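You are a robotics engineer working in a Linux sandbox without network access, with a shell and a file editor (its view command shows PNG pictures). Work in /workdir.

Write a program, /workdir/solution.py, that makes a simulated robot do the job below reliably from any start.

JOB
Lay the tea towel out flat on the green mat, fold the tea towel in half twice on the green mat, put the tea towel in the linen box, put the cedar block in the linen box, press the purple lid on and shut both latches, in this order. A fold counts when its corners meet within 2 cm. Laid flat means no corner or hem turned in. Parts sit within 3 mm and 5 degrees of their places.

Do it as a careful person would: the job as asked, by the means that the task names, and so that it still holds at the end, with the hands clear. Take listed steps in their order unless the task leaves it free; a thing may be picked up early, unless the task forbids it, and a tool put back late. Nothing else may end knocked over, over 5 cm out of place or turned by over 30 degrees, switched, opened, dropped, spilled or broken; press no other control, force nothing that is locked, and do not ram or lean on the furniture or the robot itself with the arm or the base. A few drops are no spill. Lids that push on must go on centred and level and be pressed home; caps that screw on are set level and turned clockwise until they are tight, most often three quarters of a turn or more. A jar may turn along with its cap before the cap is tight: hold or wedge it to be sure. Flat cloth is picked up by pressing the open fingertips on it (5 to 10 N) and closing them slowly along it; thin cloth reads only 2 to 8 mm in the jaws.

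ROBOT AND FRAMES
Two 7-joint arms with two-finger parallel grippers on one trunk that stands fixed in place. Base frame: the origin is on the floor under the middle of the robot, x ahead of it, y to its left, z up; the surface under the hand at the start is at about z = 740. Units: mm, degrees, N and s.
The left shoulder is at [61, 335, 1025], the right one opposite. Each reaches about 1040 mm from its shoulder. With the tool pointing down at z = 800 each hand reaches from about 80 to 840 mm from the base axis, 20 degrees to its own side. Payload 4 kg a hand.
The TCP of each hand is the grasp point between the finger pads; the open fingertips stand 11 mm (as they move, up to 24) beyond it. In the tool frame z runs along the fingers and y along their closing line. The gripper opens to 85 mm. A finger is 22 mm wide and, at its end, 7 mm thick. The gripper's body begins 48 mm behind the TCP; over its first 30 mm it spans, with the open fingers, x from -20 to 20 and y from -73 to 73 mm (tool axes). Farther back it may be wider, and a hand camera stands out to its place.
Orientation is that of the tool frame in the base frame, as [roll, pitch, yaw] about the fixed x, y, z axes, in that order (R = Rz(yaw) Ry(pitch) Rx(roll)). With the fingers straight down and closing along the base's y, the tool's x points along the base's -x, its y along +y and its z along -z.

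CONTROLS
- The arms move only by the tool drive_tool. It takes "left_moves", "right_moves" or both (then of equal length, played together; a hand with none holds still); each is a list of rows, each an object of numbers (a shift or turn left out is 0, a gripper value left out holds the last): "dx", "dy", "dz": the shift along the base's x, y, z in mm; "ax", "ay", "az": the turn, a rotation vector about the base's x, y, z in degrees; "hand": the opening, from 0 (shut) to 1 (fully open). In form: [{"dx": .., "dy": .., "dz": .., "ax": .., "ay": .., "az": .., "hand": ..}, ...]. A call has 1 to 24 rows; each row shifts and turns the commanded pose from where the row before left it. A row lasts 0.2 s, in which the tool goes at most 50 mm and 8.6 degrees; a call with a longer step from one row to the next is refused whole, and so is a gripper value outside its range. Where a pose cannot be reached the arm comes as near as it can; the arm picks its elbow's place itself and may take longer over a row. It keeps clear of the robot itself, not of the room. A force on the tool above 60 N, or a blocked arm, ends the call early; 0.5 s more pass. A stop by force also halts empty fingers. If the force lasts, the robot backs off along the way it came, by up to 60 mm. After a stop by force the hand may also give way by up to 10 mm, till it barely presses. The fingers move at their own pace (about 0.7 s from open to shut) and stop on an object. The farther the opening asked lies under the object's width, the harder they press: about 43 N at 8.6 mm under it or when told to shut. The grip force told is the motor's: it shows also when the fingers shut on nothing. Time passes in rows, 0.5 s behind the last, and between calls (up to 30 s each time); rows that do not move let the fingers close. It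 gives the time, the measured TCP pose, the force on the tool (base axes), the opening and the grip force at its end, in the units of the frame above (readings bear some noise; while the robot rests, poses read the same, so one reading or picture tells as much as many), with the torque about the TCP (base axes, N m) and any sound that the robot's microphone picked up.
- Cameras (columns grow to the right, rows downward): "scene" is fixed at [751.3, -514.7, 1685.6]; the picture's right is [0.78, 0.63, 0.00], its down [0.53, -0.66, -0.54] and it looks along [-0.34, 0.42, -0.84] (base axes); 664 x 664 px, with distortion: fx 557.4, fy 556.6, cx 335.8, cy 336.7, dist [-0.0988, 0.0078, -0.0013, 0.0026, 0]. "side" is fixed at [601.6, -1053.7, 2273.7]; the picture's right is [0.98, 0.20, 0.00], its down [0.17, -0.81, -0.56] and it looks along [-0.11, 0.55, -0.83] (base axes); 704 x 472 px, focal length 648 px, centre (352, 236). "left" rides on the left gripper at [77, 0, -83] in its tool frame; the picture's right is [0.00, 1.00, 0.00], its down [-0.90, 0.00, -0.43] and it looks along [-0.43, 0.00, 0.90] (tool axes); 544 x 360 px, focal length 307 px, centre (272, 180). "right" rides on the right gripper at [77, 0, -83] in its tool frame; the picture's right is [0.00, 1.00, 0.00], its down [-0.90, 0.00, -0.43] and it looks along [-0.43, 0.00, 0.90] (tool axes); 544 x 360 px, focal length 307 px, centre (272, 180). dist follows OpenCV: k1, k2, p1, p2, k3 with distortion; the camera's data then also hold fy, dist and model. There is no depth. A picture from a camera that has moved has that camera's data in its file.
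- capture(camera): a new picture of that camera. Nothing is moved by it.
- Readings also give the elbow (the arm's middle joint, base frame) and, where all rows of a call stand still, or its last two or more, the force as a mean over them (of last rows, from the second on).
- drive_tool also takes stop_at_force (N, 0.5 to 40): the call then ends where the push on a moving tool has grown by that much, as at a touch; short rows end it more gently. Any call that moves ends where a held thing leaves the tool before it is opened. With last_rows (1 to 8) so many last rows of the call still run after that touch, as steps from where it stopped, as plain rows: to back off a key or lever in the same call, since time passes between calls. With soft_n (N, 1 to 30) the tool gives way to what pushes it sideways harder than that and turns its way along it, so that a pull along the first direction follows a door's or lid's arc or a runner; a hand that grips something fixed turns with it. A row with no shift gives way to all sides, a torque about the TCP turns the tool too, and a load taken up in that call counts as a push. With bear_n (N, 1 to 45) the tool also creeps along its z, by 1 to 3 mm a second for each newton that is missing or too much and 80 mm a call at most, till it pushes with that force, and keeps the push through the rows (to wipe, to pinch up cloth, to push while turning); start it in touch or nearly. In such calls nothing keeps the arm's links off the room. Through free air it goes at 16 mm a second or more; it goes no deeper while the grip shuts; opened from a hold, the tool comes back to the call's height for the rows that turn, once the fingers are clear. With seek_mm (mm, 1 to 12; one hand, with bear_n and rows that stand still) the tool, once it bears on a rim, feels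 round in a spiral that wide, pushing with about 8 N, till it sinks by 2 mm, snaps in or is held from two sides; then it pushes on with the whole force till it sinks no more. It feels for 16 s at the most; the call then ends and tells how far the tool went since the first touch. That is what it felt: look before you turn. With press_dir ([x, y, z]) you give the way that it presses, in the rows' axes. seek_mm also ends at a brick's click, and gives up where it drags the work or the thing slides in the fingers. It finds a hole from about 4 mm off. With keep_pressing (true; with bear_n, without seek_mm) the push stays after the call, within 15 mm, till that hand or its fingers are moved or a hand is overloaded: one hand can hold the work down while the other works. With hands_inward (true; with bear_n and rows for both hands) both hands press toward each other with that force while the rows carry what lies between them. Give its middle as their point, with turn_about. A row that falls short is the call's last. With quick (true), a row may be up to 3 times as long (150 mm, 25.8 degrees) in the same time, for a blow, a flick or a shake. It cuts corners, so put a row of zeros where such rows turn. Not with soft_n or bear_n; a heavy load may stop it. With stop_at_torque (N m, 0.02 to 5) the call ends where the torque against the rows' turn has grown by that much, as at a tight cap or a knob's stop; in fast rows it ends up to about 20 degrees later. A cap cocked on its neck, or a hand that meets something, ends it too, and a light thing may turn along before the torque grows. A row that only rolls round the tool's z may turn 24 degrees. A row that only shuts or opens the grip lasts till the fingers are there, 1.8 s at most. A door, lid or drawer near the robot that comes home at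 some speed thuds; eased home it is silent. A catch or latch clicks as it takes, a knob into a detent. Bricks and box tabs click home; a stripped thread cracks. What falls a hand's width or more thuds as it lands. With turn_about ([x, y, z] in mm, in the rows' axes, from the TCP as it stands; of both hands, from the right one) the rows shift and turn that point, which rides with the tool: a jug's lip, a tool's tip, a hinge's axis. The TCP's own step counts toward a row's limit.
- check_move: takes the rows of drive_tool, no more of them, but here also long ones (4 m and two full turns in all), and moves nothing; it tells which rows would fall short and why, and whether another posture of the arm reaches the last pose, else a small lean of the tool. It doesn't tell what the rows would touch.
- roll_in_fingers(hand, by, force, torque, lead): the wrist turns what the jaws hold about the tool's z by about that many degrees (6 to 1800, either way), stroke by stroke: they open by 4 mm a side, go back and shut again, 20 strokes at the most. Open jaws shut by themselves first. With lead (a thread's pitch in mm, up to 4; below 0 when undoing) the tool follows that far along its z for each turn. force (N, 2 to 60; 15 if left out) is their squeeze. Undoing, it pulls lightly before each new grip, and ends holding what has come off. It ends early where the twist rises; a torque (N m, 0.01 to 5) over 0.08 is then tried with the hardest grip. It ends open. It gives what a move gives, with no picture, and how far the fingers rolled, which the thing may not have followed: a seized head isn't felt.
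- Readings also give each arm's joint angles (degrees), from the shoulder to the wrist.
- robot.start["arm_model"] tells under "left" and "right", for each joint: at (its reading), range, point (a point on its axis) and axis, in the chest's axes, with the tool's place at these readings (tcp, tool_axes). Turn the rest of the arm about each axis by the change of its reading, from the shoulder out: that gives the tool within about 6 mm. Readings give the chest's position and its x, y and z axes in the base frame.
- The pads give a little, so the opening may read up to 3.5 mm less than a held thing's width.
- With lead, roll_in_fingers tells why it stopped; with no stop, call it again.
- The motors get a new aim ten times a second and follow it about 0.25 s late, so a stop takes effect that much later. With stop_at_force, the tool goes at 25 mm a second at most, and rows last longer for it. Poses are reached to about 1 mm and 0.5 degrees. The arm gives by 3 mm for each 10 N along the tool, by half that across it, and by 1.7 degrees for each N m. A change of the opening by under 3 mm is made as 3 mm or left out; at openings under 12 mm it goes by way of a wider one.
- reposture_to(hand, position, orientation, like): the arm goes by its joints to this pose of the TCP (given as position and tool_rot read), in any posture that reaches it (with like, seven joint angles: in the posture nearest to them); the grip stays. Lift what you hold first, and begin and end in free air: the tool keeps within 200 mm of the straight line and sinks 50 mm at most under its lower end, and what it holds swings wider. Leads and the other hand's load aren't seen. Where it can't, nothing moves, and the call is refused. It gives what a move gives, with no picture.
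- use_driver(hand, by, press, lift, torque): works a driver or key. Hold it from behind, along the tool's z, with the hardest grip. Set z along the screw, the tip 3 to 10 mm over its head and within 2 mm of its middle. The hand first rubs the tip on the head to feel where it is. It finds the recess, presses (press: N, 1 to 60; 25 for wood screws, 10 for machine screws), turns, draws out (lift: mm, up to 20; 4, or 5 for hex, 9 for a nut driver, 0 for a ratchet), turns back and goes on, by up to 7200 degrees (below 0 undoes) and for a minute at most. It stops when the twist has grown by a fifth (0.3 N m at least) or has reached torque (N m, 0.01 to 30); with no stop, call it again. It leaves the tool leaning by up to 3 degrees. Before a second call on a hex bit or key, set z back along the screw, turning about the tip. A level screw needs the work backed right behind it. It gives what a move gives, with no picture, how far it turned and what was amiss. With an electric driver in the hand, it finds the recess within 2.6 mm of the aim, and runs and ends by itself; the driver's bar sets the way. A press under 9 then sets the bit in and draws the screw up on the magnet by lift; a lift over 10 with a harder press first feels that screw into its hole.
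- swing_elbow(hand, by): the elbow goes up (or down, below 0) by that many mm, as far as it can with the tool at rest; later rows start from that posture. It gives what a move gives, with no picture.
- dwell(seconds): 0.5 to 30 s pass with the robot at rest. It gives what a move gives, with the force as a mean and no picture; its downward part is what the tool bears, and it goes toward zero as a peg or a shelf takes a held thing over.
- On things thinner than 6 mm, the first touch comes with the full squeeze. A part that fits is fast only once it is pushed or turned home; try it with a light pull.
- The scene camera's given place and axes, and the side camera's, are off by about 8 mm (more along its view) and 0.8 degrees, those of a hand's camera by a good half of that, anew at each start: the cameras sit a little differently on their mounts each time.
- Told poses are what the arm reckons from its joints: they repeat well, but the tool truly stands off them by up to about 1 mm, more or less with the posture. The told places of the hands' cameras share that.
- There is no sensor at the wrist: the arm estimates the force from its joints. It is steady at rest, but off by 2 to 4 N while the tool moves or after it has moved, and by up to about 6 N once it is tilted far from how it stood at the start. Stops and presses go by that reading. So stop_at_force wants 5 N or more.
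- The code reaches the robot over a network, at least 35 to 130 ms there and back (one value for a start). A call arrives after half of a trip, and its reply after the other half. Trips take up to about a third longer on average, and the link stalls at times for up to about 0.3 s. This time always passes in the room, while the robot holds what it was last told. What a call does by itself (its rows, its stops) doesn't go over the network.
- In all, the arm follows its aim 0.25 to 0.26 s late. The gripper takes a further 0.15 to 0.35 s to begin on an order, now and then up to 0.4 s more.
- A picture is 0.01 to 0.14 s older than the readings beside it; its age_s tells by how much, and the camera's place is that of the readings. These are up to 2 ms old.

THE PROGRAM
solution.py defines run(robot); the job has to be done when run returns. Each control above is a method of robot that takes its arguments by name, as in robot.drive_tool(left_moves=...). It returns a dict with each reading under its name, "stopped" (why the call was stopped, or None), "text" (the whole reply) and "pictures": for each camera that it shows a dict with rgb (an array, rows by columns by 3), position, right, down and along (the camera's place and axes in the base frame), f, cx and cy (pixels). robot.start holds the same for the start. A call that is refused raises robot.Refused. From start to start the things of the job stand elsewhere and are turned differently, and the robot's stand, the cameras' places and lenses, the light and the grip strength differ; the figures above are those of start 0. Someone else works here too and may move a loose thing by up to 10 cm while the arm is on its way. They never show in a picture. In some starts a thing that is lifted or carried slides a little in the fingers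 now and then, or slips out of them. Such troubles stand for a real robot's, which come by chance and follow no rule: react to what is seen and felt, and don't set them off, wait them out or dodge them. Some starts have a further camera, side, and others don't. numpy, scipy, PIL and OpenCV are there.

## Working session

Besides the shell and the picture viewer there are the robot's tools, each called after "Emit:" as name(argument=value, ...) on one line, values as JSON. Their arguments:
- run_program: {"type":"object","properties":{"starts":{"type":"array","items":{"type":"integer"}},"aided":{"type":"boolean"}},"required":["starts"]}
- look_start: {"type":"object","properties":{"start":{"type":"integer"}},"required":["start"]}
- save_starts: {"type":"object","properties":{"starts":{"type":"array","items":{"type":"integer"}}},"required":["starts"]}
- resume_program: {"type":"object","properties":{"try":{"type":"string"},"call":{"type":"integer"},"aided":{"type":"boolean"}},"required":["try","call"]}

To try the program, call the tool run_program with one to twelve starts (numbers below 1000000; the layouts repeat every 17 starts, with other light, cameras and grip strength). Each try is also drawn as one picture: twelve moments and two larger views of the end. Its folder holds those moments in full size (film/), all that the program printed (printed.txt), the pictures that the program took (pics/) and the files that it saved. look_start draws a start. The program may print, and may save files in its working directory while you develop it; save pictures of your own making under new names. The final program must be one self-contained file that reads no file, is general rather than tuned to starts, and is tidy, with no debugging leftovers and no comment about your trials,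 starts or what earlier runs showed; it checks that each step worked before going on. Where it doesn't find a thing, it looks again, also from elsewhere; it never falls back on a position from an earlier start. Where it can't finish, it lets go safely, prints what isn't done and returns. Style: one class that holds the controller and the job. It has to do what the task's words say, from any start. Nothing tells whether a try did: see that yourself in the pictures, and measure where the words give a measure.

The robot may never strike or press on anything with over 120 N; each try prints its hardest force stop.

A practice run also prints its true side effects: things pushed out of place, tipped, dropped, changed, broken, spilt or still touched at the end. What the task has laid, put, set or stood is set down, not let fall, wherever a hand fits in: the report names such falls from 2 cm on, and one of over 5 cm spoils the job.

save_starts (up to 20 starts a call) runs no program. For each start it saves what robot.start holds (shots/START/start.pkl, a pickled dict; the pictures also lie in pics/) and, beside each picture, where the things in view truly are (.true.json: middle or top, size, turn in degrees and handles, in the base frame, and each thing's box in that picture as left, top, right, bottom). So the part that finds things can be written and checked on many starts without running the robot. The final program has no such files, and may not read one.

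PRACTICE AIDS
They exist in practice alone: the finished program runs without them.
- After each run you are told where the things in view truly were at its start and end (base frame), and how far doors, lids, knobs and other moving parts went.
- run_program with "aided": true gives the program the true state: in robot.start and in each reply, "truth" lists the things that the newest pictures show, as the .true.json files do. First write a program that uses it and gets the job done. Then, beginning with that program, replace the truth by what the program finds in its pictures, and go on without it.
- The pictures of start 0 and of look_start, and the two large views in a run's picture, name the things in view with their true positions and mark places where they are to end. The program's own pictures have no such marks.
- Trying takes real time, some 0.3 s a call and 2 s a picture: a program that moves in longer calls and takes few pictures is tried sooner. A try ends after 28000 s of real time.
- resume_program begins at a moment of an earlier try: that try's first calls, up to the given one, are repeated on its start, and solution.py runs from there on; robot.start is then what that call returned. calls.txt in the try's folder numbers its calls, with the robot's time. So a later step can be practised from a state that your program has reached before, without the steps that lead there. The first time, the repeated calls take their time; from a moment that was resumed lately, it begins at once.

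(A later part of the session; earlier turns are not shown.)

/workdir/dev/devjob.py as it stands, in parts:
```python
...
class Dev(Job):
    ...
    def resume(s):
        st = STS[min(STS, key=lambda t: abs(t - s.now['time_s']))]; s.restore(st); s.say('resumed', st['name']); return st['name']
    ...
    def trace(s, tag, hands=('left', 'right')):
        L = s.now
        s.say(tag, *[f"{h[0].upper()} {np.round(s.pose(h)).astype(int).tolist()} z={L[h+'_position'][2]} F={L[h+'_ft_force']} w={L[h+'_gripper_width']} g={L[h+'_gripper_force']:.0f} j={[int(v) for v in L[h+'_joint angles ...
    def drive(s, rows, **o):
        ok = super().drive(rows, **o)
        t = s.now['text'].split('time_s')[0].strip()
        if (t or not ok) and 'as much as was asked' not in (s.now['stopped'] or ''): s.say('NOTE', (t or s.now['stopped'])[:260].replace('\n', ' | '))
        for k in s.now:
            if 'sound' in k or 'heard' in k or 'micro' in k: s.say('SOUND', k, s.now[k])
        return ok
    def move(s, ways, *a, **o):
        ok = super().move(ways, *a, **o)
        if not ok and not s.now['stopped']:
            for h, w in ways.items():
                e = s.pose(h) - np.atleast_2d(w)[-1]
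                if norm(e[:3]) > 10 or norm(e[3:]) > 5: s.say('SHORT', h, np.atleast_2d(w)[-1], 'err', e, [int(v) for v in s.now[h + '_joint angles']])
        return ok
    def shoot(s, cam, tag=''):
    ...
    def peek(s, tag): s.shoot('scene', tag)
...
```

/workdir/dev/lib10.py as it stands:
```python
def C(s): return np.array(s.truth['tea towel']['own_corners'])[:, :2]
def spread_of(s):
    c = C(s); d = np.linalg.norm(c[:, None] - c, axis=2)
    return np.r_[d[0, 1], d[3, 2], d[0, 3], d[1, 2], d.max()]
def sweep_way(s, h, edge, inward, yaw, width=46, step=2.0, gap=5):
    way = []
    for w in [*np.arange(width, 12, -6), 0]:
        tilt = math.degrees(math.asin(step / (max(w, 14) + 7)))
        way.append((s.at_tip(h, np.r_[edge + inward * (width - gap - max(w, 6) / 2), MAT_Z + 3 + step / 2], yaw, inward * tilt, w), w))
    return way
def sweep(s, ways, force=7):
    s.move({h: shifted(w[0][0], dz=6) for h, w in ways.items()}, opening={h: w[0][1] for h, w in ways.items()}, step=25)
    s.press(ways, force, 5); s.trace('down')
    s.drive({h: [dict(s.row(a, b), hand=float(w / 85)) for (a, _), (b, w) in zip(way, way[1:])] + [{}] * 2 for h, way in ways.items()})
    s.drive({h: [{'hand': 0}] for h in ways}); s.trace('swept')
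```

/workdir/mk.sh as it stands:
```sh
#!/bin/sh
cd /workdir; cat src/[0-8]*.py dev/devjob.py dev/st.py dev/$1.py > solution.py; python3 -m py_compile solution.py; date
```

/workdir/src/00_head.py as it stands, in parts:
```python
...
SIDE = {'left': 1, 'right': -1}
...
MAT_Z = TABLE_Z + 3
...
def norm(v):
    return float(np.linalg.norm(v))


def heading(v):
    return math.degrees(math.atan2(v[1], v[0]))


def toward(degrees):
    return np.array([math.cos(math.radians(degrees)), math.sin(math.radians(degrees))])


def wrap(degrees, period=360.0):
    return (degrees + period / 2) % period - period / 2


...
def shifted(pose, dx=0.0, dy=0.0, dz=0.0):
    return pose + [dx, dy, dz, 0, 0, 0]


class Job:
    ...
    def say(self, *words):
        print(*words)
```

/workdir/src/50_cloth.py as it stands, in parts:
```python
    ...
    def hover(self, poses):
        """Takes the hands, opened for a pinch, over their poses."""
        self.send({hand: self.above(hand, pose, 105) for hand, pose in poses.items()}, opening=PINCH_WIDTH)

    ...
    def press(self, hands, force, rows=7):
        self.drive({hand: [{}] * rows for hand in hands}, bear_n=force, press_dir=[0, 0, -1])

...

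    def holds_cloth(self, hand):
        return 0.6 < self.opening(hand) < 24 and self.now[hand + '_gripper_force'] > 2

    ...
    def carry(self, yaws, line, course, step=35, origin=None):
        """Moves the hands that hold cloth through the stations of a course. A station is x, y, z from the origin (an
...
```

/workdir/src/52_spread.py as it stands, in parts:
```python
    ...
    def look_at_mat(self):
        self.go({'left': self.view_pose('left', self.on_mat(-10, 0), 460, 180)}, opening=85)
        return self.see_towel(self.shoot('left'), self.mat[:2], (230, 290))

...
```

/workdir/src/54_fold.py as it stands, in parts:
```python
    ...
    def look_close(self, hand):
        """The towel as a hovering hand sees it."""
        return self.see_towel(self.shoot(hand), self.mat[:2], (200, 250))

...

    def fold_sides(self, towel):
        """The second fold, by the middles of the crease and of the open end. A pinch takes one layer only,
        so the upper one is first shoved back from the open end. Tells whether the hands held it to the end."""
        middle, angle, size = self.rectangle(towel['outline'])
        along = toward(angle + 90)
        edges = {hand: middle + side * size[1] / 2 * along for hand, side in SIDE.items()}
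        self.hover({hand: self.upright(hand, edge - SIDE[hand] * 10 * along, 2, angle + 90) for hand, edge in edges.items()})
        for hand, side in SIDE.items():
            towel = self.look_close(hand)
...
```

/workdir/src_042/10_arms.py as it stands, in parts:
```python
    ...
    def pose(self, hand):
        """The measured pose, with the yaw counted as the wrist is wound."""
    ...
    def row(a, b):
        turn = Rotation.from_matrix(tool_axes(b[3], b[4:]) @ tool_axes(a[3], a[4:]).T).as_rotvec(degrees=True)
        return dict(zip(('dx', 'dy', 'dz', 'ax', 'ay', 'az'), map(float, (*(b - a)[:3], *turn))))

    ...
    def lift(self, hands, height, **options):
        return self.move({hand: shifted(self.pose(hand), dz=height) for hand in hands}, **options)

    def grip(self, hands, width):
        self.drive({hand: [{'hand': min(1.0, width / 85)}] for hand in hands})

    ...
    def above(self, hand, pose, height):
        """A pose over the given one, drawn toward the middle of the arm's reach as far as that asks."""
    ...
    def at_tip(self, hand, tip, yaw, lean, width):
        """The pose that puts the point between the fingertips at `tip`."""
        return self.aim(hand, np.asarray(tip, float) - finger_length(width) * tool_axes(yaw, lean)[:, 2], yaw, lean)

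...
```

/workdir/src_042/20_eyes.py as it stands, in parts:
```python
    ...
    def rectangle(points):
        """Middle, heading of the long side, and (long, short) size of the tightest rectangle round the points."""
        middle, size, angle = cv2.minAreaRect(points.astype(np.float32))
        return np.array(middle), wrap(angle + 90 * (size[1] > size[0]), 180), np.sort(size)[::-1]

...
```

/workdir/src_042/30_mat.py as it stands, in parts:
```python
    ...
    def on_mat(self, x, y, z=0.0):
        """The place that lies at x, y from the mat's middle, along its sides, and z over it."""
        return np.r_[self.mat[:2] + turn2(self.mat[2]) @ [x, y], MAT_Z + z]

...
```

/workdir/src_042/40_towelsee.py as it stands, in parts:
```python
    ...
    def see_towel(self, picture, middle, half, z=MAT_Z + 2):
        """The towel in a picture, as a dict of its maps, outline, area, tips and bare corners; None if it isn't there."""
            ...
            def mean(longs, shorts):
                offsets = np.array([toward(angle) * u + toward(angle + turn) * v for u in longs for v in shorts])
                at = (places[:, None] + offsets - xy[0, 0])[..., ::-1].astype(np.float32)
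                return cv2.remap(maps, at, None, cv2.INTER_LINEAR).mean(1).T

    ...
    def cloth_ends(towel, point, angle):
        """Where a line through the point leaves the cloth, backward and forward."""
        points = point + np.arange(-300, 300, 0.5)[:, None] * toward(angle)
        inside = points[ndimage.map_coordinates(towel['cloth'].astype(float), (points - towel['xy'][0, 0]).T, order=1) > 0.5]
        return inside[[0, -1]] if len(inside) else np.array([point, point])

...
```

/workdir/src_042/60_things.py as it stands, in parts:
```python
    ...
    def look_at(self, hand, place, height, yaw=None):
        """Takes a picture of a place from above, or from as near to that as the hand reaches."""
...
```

View /workdir/v/a.png

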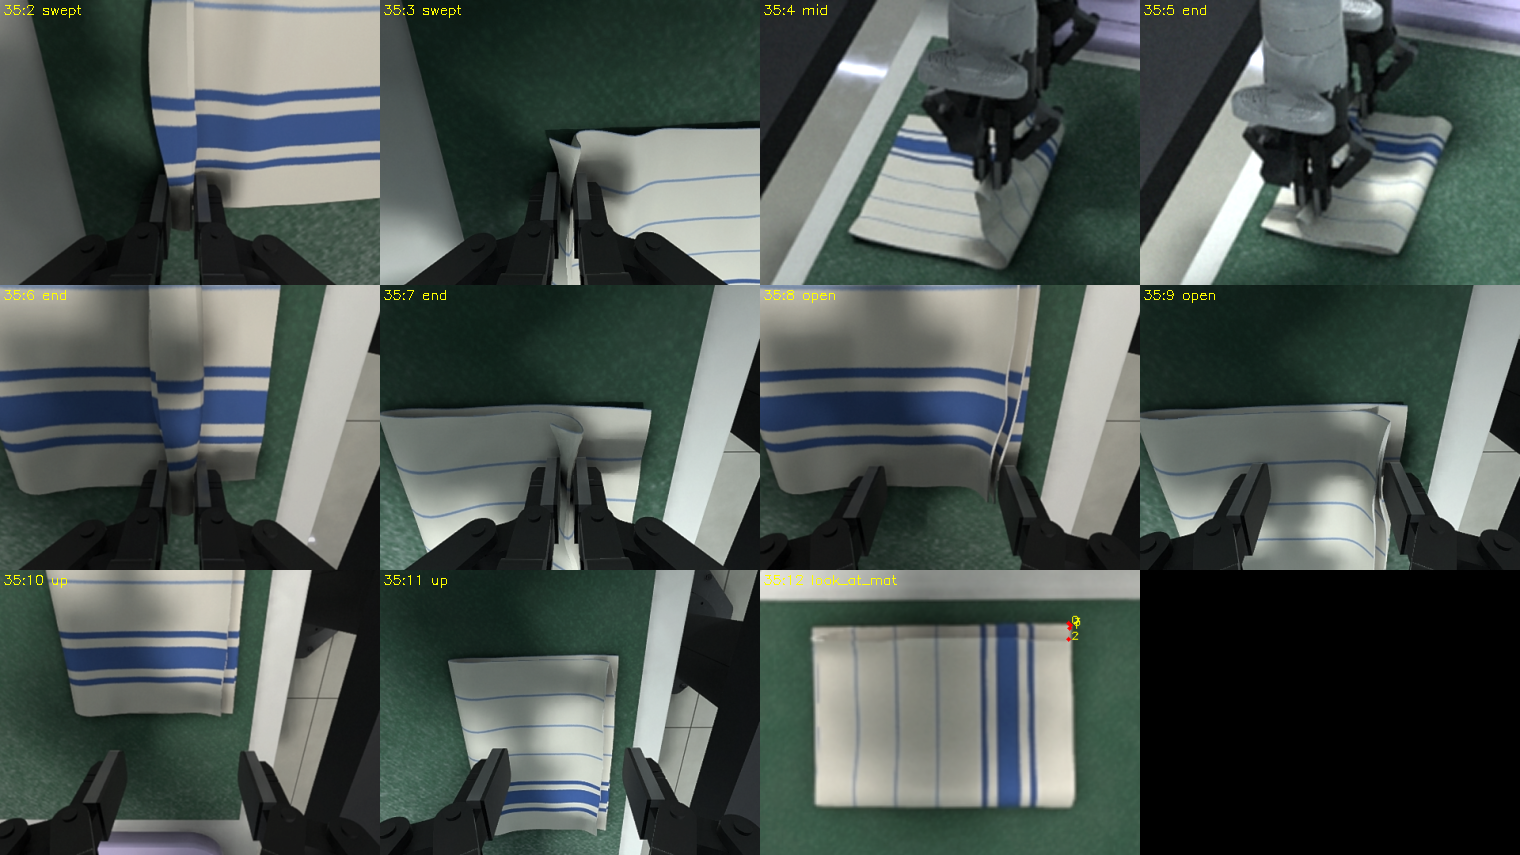

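```bash
cd /workdir
python3 - <<'E'
p='src/50_cloth.py'; s=open(p).read()
a=s.index('    def holds_cloth(self')
s=s[:a]+'''    def plan_sweep(self, hand, edge, inward, width, rise):
        """Poses, each with its opening, in which the inner finger rests on the cloth, `rise` higher than the outer
        one, while that slides over the mat and gathers the edge with all its layers."""
        way = []
        for opening in (*np.arange(width, 12, -6), 0):
            tip = np.r_[edge + inward * (width - 4 - max(opening, 6) / 2), MAT_Z + 3 + rise / 2]
            lean = inward * math.degrees(math.asin(rise / (max(opening, 14) + 7)))
            yaw = min((heading(inward) + quarter for quarter in (90, -90)), key=lambda yaw: abs(wrap(yaw - 90)))
            way.append((self.at_tip(hand, tip, yaw, lean, opening), opening))
        return way

    def sweep(self, ways):
        """Takes the cloth by such ways; tells whether all hands hold it."""
        self.move({hand: shifted(way[0][0], dz=10) for hand, way in ways.items()}, step=25,
                  opening={hand: way[0][1] for hand, way in ways.items()})
        self.press(ways, 7, 8)
        self.trace('down', ways)
        self.drive({hand: [dict(self.row(a, b), hand=float(opening / 85)) for (a, _), (b, opening) in zip(way, way[1:])] + [{}] * 3
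                    for hand, way in ways.items()})
        self.drive({hand: [{'hand': 0}] for hand in ways})
        self.trace('swept', ways)
        return all(map(self.holds_cloth, ways))

    def unfold_hem(self, outward, height):
        """Lets go of an edge that has been turned over in the sweep, so that it springs open, and pats it down."""
        self.grip(SIDE, 60)
        self.lift(SIDE, 35, step=20)
        self.peek('sprung')
        over = {hand: shifted(self.pose(hand), *outward * 30) for hand in SIDE}
        self.move(over, opening=0, settle=2)
        self.move({hand: shifted(pose, dz=MAT_Z + height + 24 - pose[2]) for hand, pose in over.items()}, step=10, settle=5)
        self.trace('pat')
        self.move({hand: self.above(hand, self.pose(hand), 110) for hand in SIDE}, step=30)

'''+s[a:]
open(p,'w').write(s)
p='src/54_fold.py'; s=open(p).read()
a=s.index('    def fold_sides(self')
s=s[:a]+'''    def take_side(self, towel, way, width, rise):
        """Takes the folded towel by its far side (way 1) or its near one (-1): the left hand by the corners, the right
        one near the first crease. Returns the towel's middle and heading, or None if the hands don't hold it."""
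        middle, angle, _ = self.rectangle(towel['outline'])
        angle = self.mat[2] + wrap(angle - self.mat[2], 90)
        out, along = toward(angle) * way, toward(angle + 90)
        reach, length = (np.max((towel['outline'] - middle) @ axis) - 2 for axis in (out, along))
        edges = dict(left=middle + out * reach + along * (length - 12), right=middle + out * reach - along * (length - 35))
        self.hover({hand: self.plan_sweep(hand, edge, -out, width, rise)[0][0] for hand, edge in edges.items()})
        for hand, edge in edges.items():
            close = self.look_close(hand)
            if close is None:
                return None
            if hand == 'left':
                edge = self.cloth_ends(close, edge - out * 20, heading(along))[1] - along * 12
            edge = self.cloth_ends(close, edge, heading(out))[1]
            self.say('side', hand, edges[hand], edge)
            if norm(edge - edges[hand]) > 12:
                return None
            edges[hand] = edge
        if not self.sweep({hand: self.plan_sweep(hand, edge, -out, width, rise) for hand, edge in edges.items()}):
            return None
        return np.r_[np.mean(list(edges.values()), 0) - out * reach, angle]

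    def fold_sides(self, towel):
        """The second fold: the hands turn the far side over on to the near one. Tells whether they held it to the end."""
        origin = self.take_side(towel, 1, 48, 2)
        if origin is None:
            return False
        yaws, line = {hand: self.pose(hand)[3] for hand in SIDE}, (0, self.span())
        course = [(95, 0, 25), (60, 0, 65), (0, 0, 80), (-55, 0, 60), (-85, 0, 28), (-95, 0, 12)]
        if not self.carry(yaws, line, course, step=14, origin=origin):
            return False
        self.unfold_hem(-toward(origin[2]), 5)
        return True

    def pack_towel(self, towel, box):
        """Takes the folded towel by the side at which its corners lie, turns it to lie along the box, and drapes it in.
        Tells whether the hands held it to the end."""
        origin = self.take_side(towel, -1, 50, 3)
        if origin is None:
            return False
        yaws, span = {hand: self.pose(hand)[3] for hand in SIDE}, self.span()
        self.shoot('left', 'swept'); self.shoot('right', 'swept')
        if not self.carry(yaws, (0, span), [(-20, 0, 30), (20, 0, 90), (65, 0, 150)], step=20, origin=origin):
            return False
        for turn in (22, 45, 68, 90):
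            turned = dict(left=90 + self.mat[2] + turn, right=-270 + self.mat[2] + turn)
            if not self.carry(turned, toward(90 + turn) * span, [(turn / 3, -turn, 160 + turn / 3)]):
                return False
        self.peek('over')
        course = [(-12, y, z) for y, z in ((180, 195), (-58, 190), (-70, 120), (-58, 95), (-25, 68), (10, 35), (28, 14))]
        if not self.carry(turned, (-span, 0), course, step=20, origin=box):
            return False
        self.trace('in'); self.peek('in'); self.shoot('right', 'in')
        self.unfold_hem(toward(box[2] + 90), 7)
        return True

'''
open(p,'w').write(s)
E
cat > dev/e48_.py <<'E'
def run(robot):
    s = Dev(robot); s.resume()
    try:
        t = s.see_towel(s.shoot('left'), s.mat[:2], (230, 290))
        ok = s.fold_sides(t); s.say('STEP F2', ok)
        t = s.look_at_mat(); s.say('RES2', spread_of(s), *s.rectangle(t['outline']), t['area'])
        box = np.r_[s.on_mat(35, -348)[:2], 0]
        ok = s.pack_towel(t, box); s.say('STEP IN', ok)
        s.look_at('right', box, 330, -90); s.say('RES3', spread_of(s))
    except Exception:
        import traceback; s.say(traceback.format_exc()[-600:])
E
cat dev/lib10.py dev/e48_.py | grep -v "^def sweep" > /dev/null; head -4 dev/lib10.py > dev/lib11.py; cat dev/lib11.py dev/e48_.py > dev/e48.py; ./mk.sh e48
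```

```text
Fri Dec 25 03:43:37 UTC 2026
```

Emit:
resume_program(try="043_start35", call=136, aided=true)

```text
start 35: the program ran to its end; ended at 364 s after 45 calls; force stops 0; side effects: none; picture: runs/046_start35/film.png
truly, at the start (base frame, mm): tea towel middle [680.0, -32.0, 763.0], its own corners [[689.0, 81.0, 742.0], [627.0, -49.0, 741.0], [682.0, -138.0, 741.0], [767.0, 14.0, 742.0]], 20% lying open; green mat top [440.0, 30.0, 743.0], turned -90.0 degrees; linen box top [475.0, -318.0, 744.0], turned -180.0 degrees; cedar block middle [641.0, 254.0, 749.0], turned -107.0 degrees; linen box lid middle [440.0, 388.0, 749.0], turned -180.0 degrees; linen box middle [475.0, -318.0, 775.0], turned -180.0 degrees; linen box right latch middle [312.0, -318.0, 784.0], turned to 118.0 degrees (shut 0.0, open 120.0); linen box left latch middle [639.0, -318.0, 784.0], turned to 118.0 degrees (shut 0.0, open 120.0); tennis ball middle [700.0, -206.0, 778.0], turned 95.0 degrees; ball dish middle [700.0, -206.0, 755.0], turned -85.0 degrees
truly, at the end (base frame, mm): tea towel middle [484.0, -237.0, 750.0], its own corners [[519.0, -190.0, 745.0], [508.0, -126.0, 744.0], [390.0, -317.0, 747.0], [391.0, -321.0, 747.0]], 28% lying open; green mat top [440.0, 30.0, 743.0], turned -90.0 degrees; linen box top [478.0, -454.0, 744.0], turned -178.0 degrees; cedar block middle [641.0, 254.0, 749.0], turned -107.0 degrees; linen box lid middle [440.0, 388.0, 749.0], turned -180.0 degrees; linen box middle [478.0, -454.0, 775.0], turned -178.0 degrees; linen box left latch middle [641.0, -447.0, 784.0], turned to 119.6 degrees (shut 0.0, open 120.0); linen box right latch middle [315.0, -461.0, 784.0], turned to 119.7 degrees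 (shut 0.0, open 120.0); pawn middle [445.0, 777.0, 760.0], turned -83.0 degrees; tennis ball middle [700.0, -206.0, 778.0], turned 95.0 degrees; die middle [502.0, 777.0, 751.0], turned -85.0 degrees; pawn middle [445.0, 833.0, 760.0], turned -97.0 degrees; ball dish middle [700.0, -206.0, 755.0], turned -85.0 degrees; dice shaker middle [565.0, 777.0, 760.0], turned -87.0 degrees; counter tub middle [502.0, 833.0, 757.0], turned -92.0 degrees; yellow t-shirt middle [776.0, -594.0, 776.0], its own corners (two of the hem, then the upper outer ends) [[706.0, -599.0, 745.0], [764.0, -594.0, 745.0], [808.0, -690.0, 745.0], [712.0, -518.0, 750.0]], the middle of its top edge [883.0, -604.0, 746.0], 21% lying open
truly, parts that move: linen box right latch turns from 0 (shut) to 120 (open) degrees: 118 at the start, 118 to 119.7 on the way, 119.7 at the end; linen box left latch turns from 0 (shut) to 120 (open) degrees: 118 at the start, 118 to 120 on the way, 119.6 at the end
```

```bash
cd /workdir; sed 's/ j=\[[^]]*\]//g' runs/046*/log.txt | grep -v look_close | cut -c1-170; python3 dev/t_f.py 046 35 swept,over,in,sprung,look_at,look_at_mat 330 5 resumed
```

```text
[291s 0r] resumed 043_start35:23
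[291s 1r] cap 1 left run [[299,110,746],[304,110,744],[581,111,744],[572,113,745]] 0.5 754.0
[296s 9r] side left [582.0, 102.3] [581.0, 102.3]
[296s 11r] side right [583.4, -50.0] [580.9, -50.0]
[300s 18r] down L [563,103,765,91,-2,0] z=765.4 F=[-2.2,0.7,7.8] w=48.8 g=3 R [562,-50,768,-269,-2,0] z=768.4 F=[-1.2,1.2,2.1] w=48.4 g=0 
[304s 32r] swept L [546,101,769,90,-5,0] z=768.6 F=[2.3,-0.2,8.6] w=4.8 g=43 R [543,-51,771,-269,-5,0] z=770.6 F=[0.7,1.2,0.5] w=2.4 g=43 
[311s 66r] cap 4 scene sprung [[303,112,746],[304,110,744],[321,93,764],[321,96,763]] 0.3 819.0
[315s 80r] pat L [311,101,772,91,0,0] z=772.4 F=[0.0,-0.6,-1.1] w=0.0 g=34 R [315,-53,772,-269,0,0] z=772.1 F=[-1.2,0.4,2.1] w=0.0 g=34 
[317s 83r] STEP F2 True
[321s 88r] cap 5 left look_at_mat [[303,112,746],[304,110,744],[313,91,755],[302,93,755]] 0.3 779.0
[321s 88r] RES2 [2.2, 11.2, 19.0, 21.0, 23.3] [374.5, 7.8] -89.5 [211.4, 149.2] 30139.0
[326s 94r] side left [301.1, 98.9] [301.6, 100.9]
[326s 95r] side right [302.5, -61.5] [302.5, -61.5]
[330s 107r] down L [323,101,766,90,3,0] z=766.1 F=[-1.1,-0.2,7.2] w=50.4 g=2 R [323,-62,769,-269,3,0] z=769.2 F=[-0.8,0.3,1.5] w=50.0 g=0 
[333s 122r] swept L [340,101,770,90,8,0] z=770.2 F=[-4.8,-1.1,7.1] w=4.8 g=6 R [342,-61,773,-270,8,0] z=772.7 F=[-2.9,2.8,0.3] w=4.8 g=13 
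[333s 123r] cap 8 left swept [[339,104,745],[312,106,748],[340,95,777],[337,98,778]] 0.2 781.0
[333s 124r] cap 9 right swept [[339,104,745],[312,106,748],[340,95,777],[337,98,778]] 0.2 781.0
[341s 166r] cap 10 scene over [[527,-95,803],[509,-72,763],[395,-50,962],[396,-51,963]] 0.1 965.0
[348s 189r] SHORT left [384.1, -289.9, 781.1, 180.2, 0.0, -0.0] err [5.0, 267.6, 106.9, -1.9, -5.5, 12.6] [36, 43, -23, 77, 19, 76, -61]
[348s 189r] SHORT right [545.6, -289.9, 781.1, -179.8, 0.0, 0.0] err [2.6, 258.6, 107.4, -0.1, -0.3, -0.1] [8, 53, -50, 70, 39, 74, -57]
[350s 200r] in L [384,-291,782,180,0,0] z=781.6 F=[0.9,0.4,-1.3] w=2.0 g=43 R [545,-290,782,-180,0,0] z=781.5 F=[-0.5,1.2,3.0] w=4.4 g=13 
[350s 202r] cap 11 scene in [[519,-190,745],[508,-126,744],[389,-290,788],[390,-290,790]] 0.3 791.0
[350s 202r] cap 12 right in [[519,-190,745],[508,-126,744],[389,-290,788],[390,-290,789]] 0.3 791.0
[352s 220r] cap 13 scene sprung [[519,-190,745],[508,-126,744],[390,-317,747],[391,-321,747]] 0.3 775.0
[357s 229r] pat L [385,-261,774,180,0,0] z=773.8 F=[0.9,-1.0,-1.0] w=0.0 g=31 R [544,-260,774,-180,0,0] z=774.2 F=[-1.6,0.4,3.1] w=0.0 g=33 
[358s 232r] STEP IN True
[364s 242r] cap 14 right look_at [[519,-190,745],[508,-126,744],[390,-317,747],[391,-321,747]] 0.3 775.0
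[364s 242r] RES3 [64.9, 4.1, 183.2, 224.5, 227.4]
```

View /workdir/v/a.png

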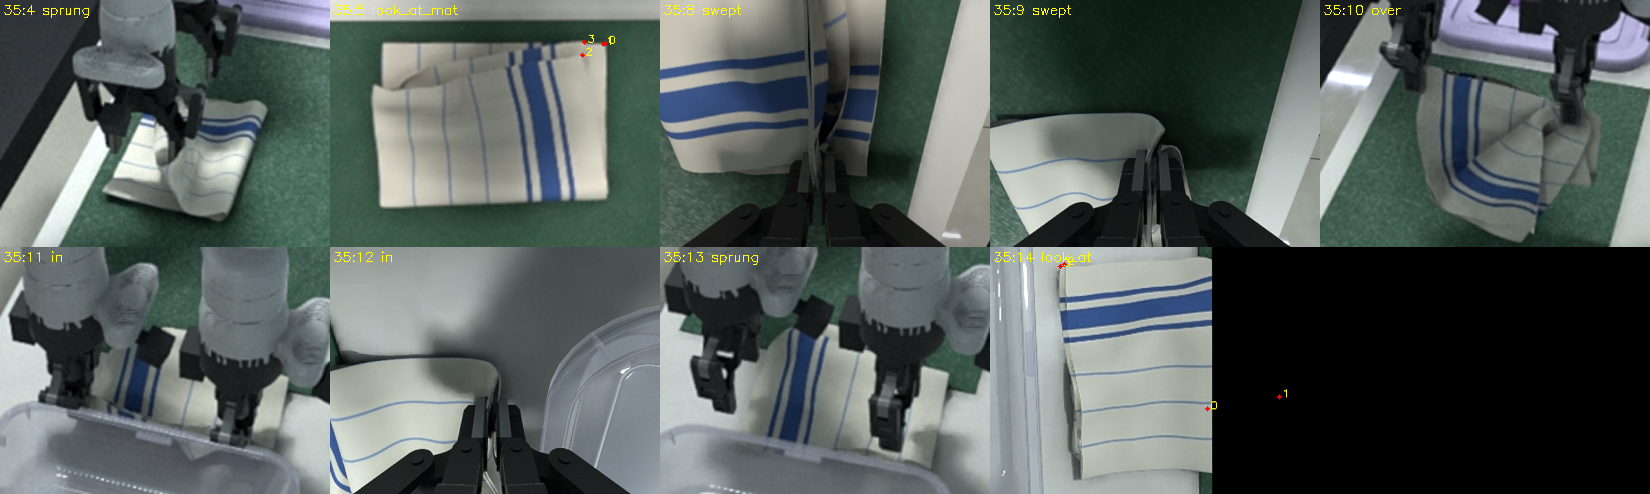

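```bash
cd /workdir && ls && ls src dev && wc -l src/*.py
```

```text
__pycache__
dev
mk.sh
pics
runs
shots
show_starts.py
solution.py
src
src_038
src_042
start0
v
vis.py
dev:
base.py
caps.py
col.py
devjob.py
e1.py
e10.py
e11.py
e12.py
e13.py
e14.py
e15.py
e16.py
e17.py
e18.py
e19.py
e2.py
e20.py
e21.py
e22.py
e23.py
e24.py
e25.py
e26.py
e27.py
e28.py
e29.py
e3.py
e30.py
e31.py
e33.py
e34.py
e35.py
e36.py
e4.py
e40.py
e41.py
e42.py
e43.py
e44.py
e45.py
e46.py
e47.py
e47_.py
e48.py
e48_.py
e5.py
e7.py
e8.py
e9.py
lib10.py
lib11.py
lib8.py
lib9.py
mkst.py
off.py
old_50_towel.txt
sh.py
st.py
st2.txt
t1.py
t_f.py
t_fr.py
t_h2.py
t_heap.py
t_lid.py
t_mat.py
t_things.py
tv.py

src:
00_head.py
10_arms.py
20_eyes.py
30_mat.py
40_towelsee.py
50_cloth.py
52_spread.py
54_fold.py
60_things.py
70_pack.py
75_lid.py
   96 src/00_head.py
  150 src/10_arms.py
  133 src/20_eyes.py
   79 src/30_mat.py
  116 src/40_towelsee.py
  155 src/50_cloth.py
  249 src/52_spread.py
  105 src/54_fold.py
  136 src/60_things.py
   71 src/70_pack.py
  186 src/75_lid.py
 1476 total
```

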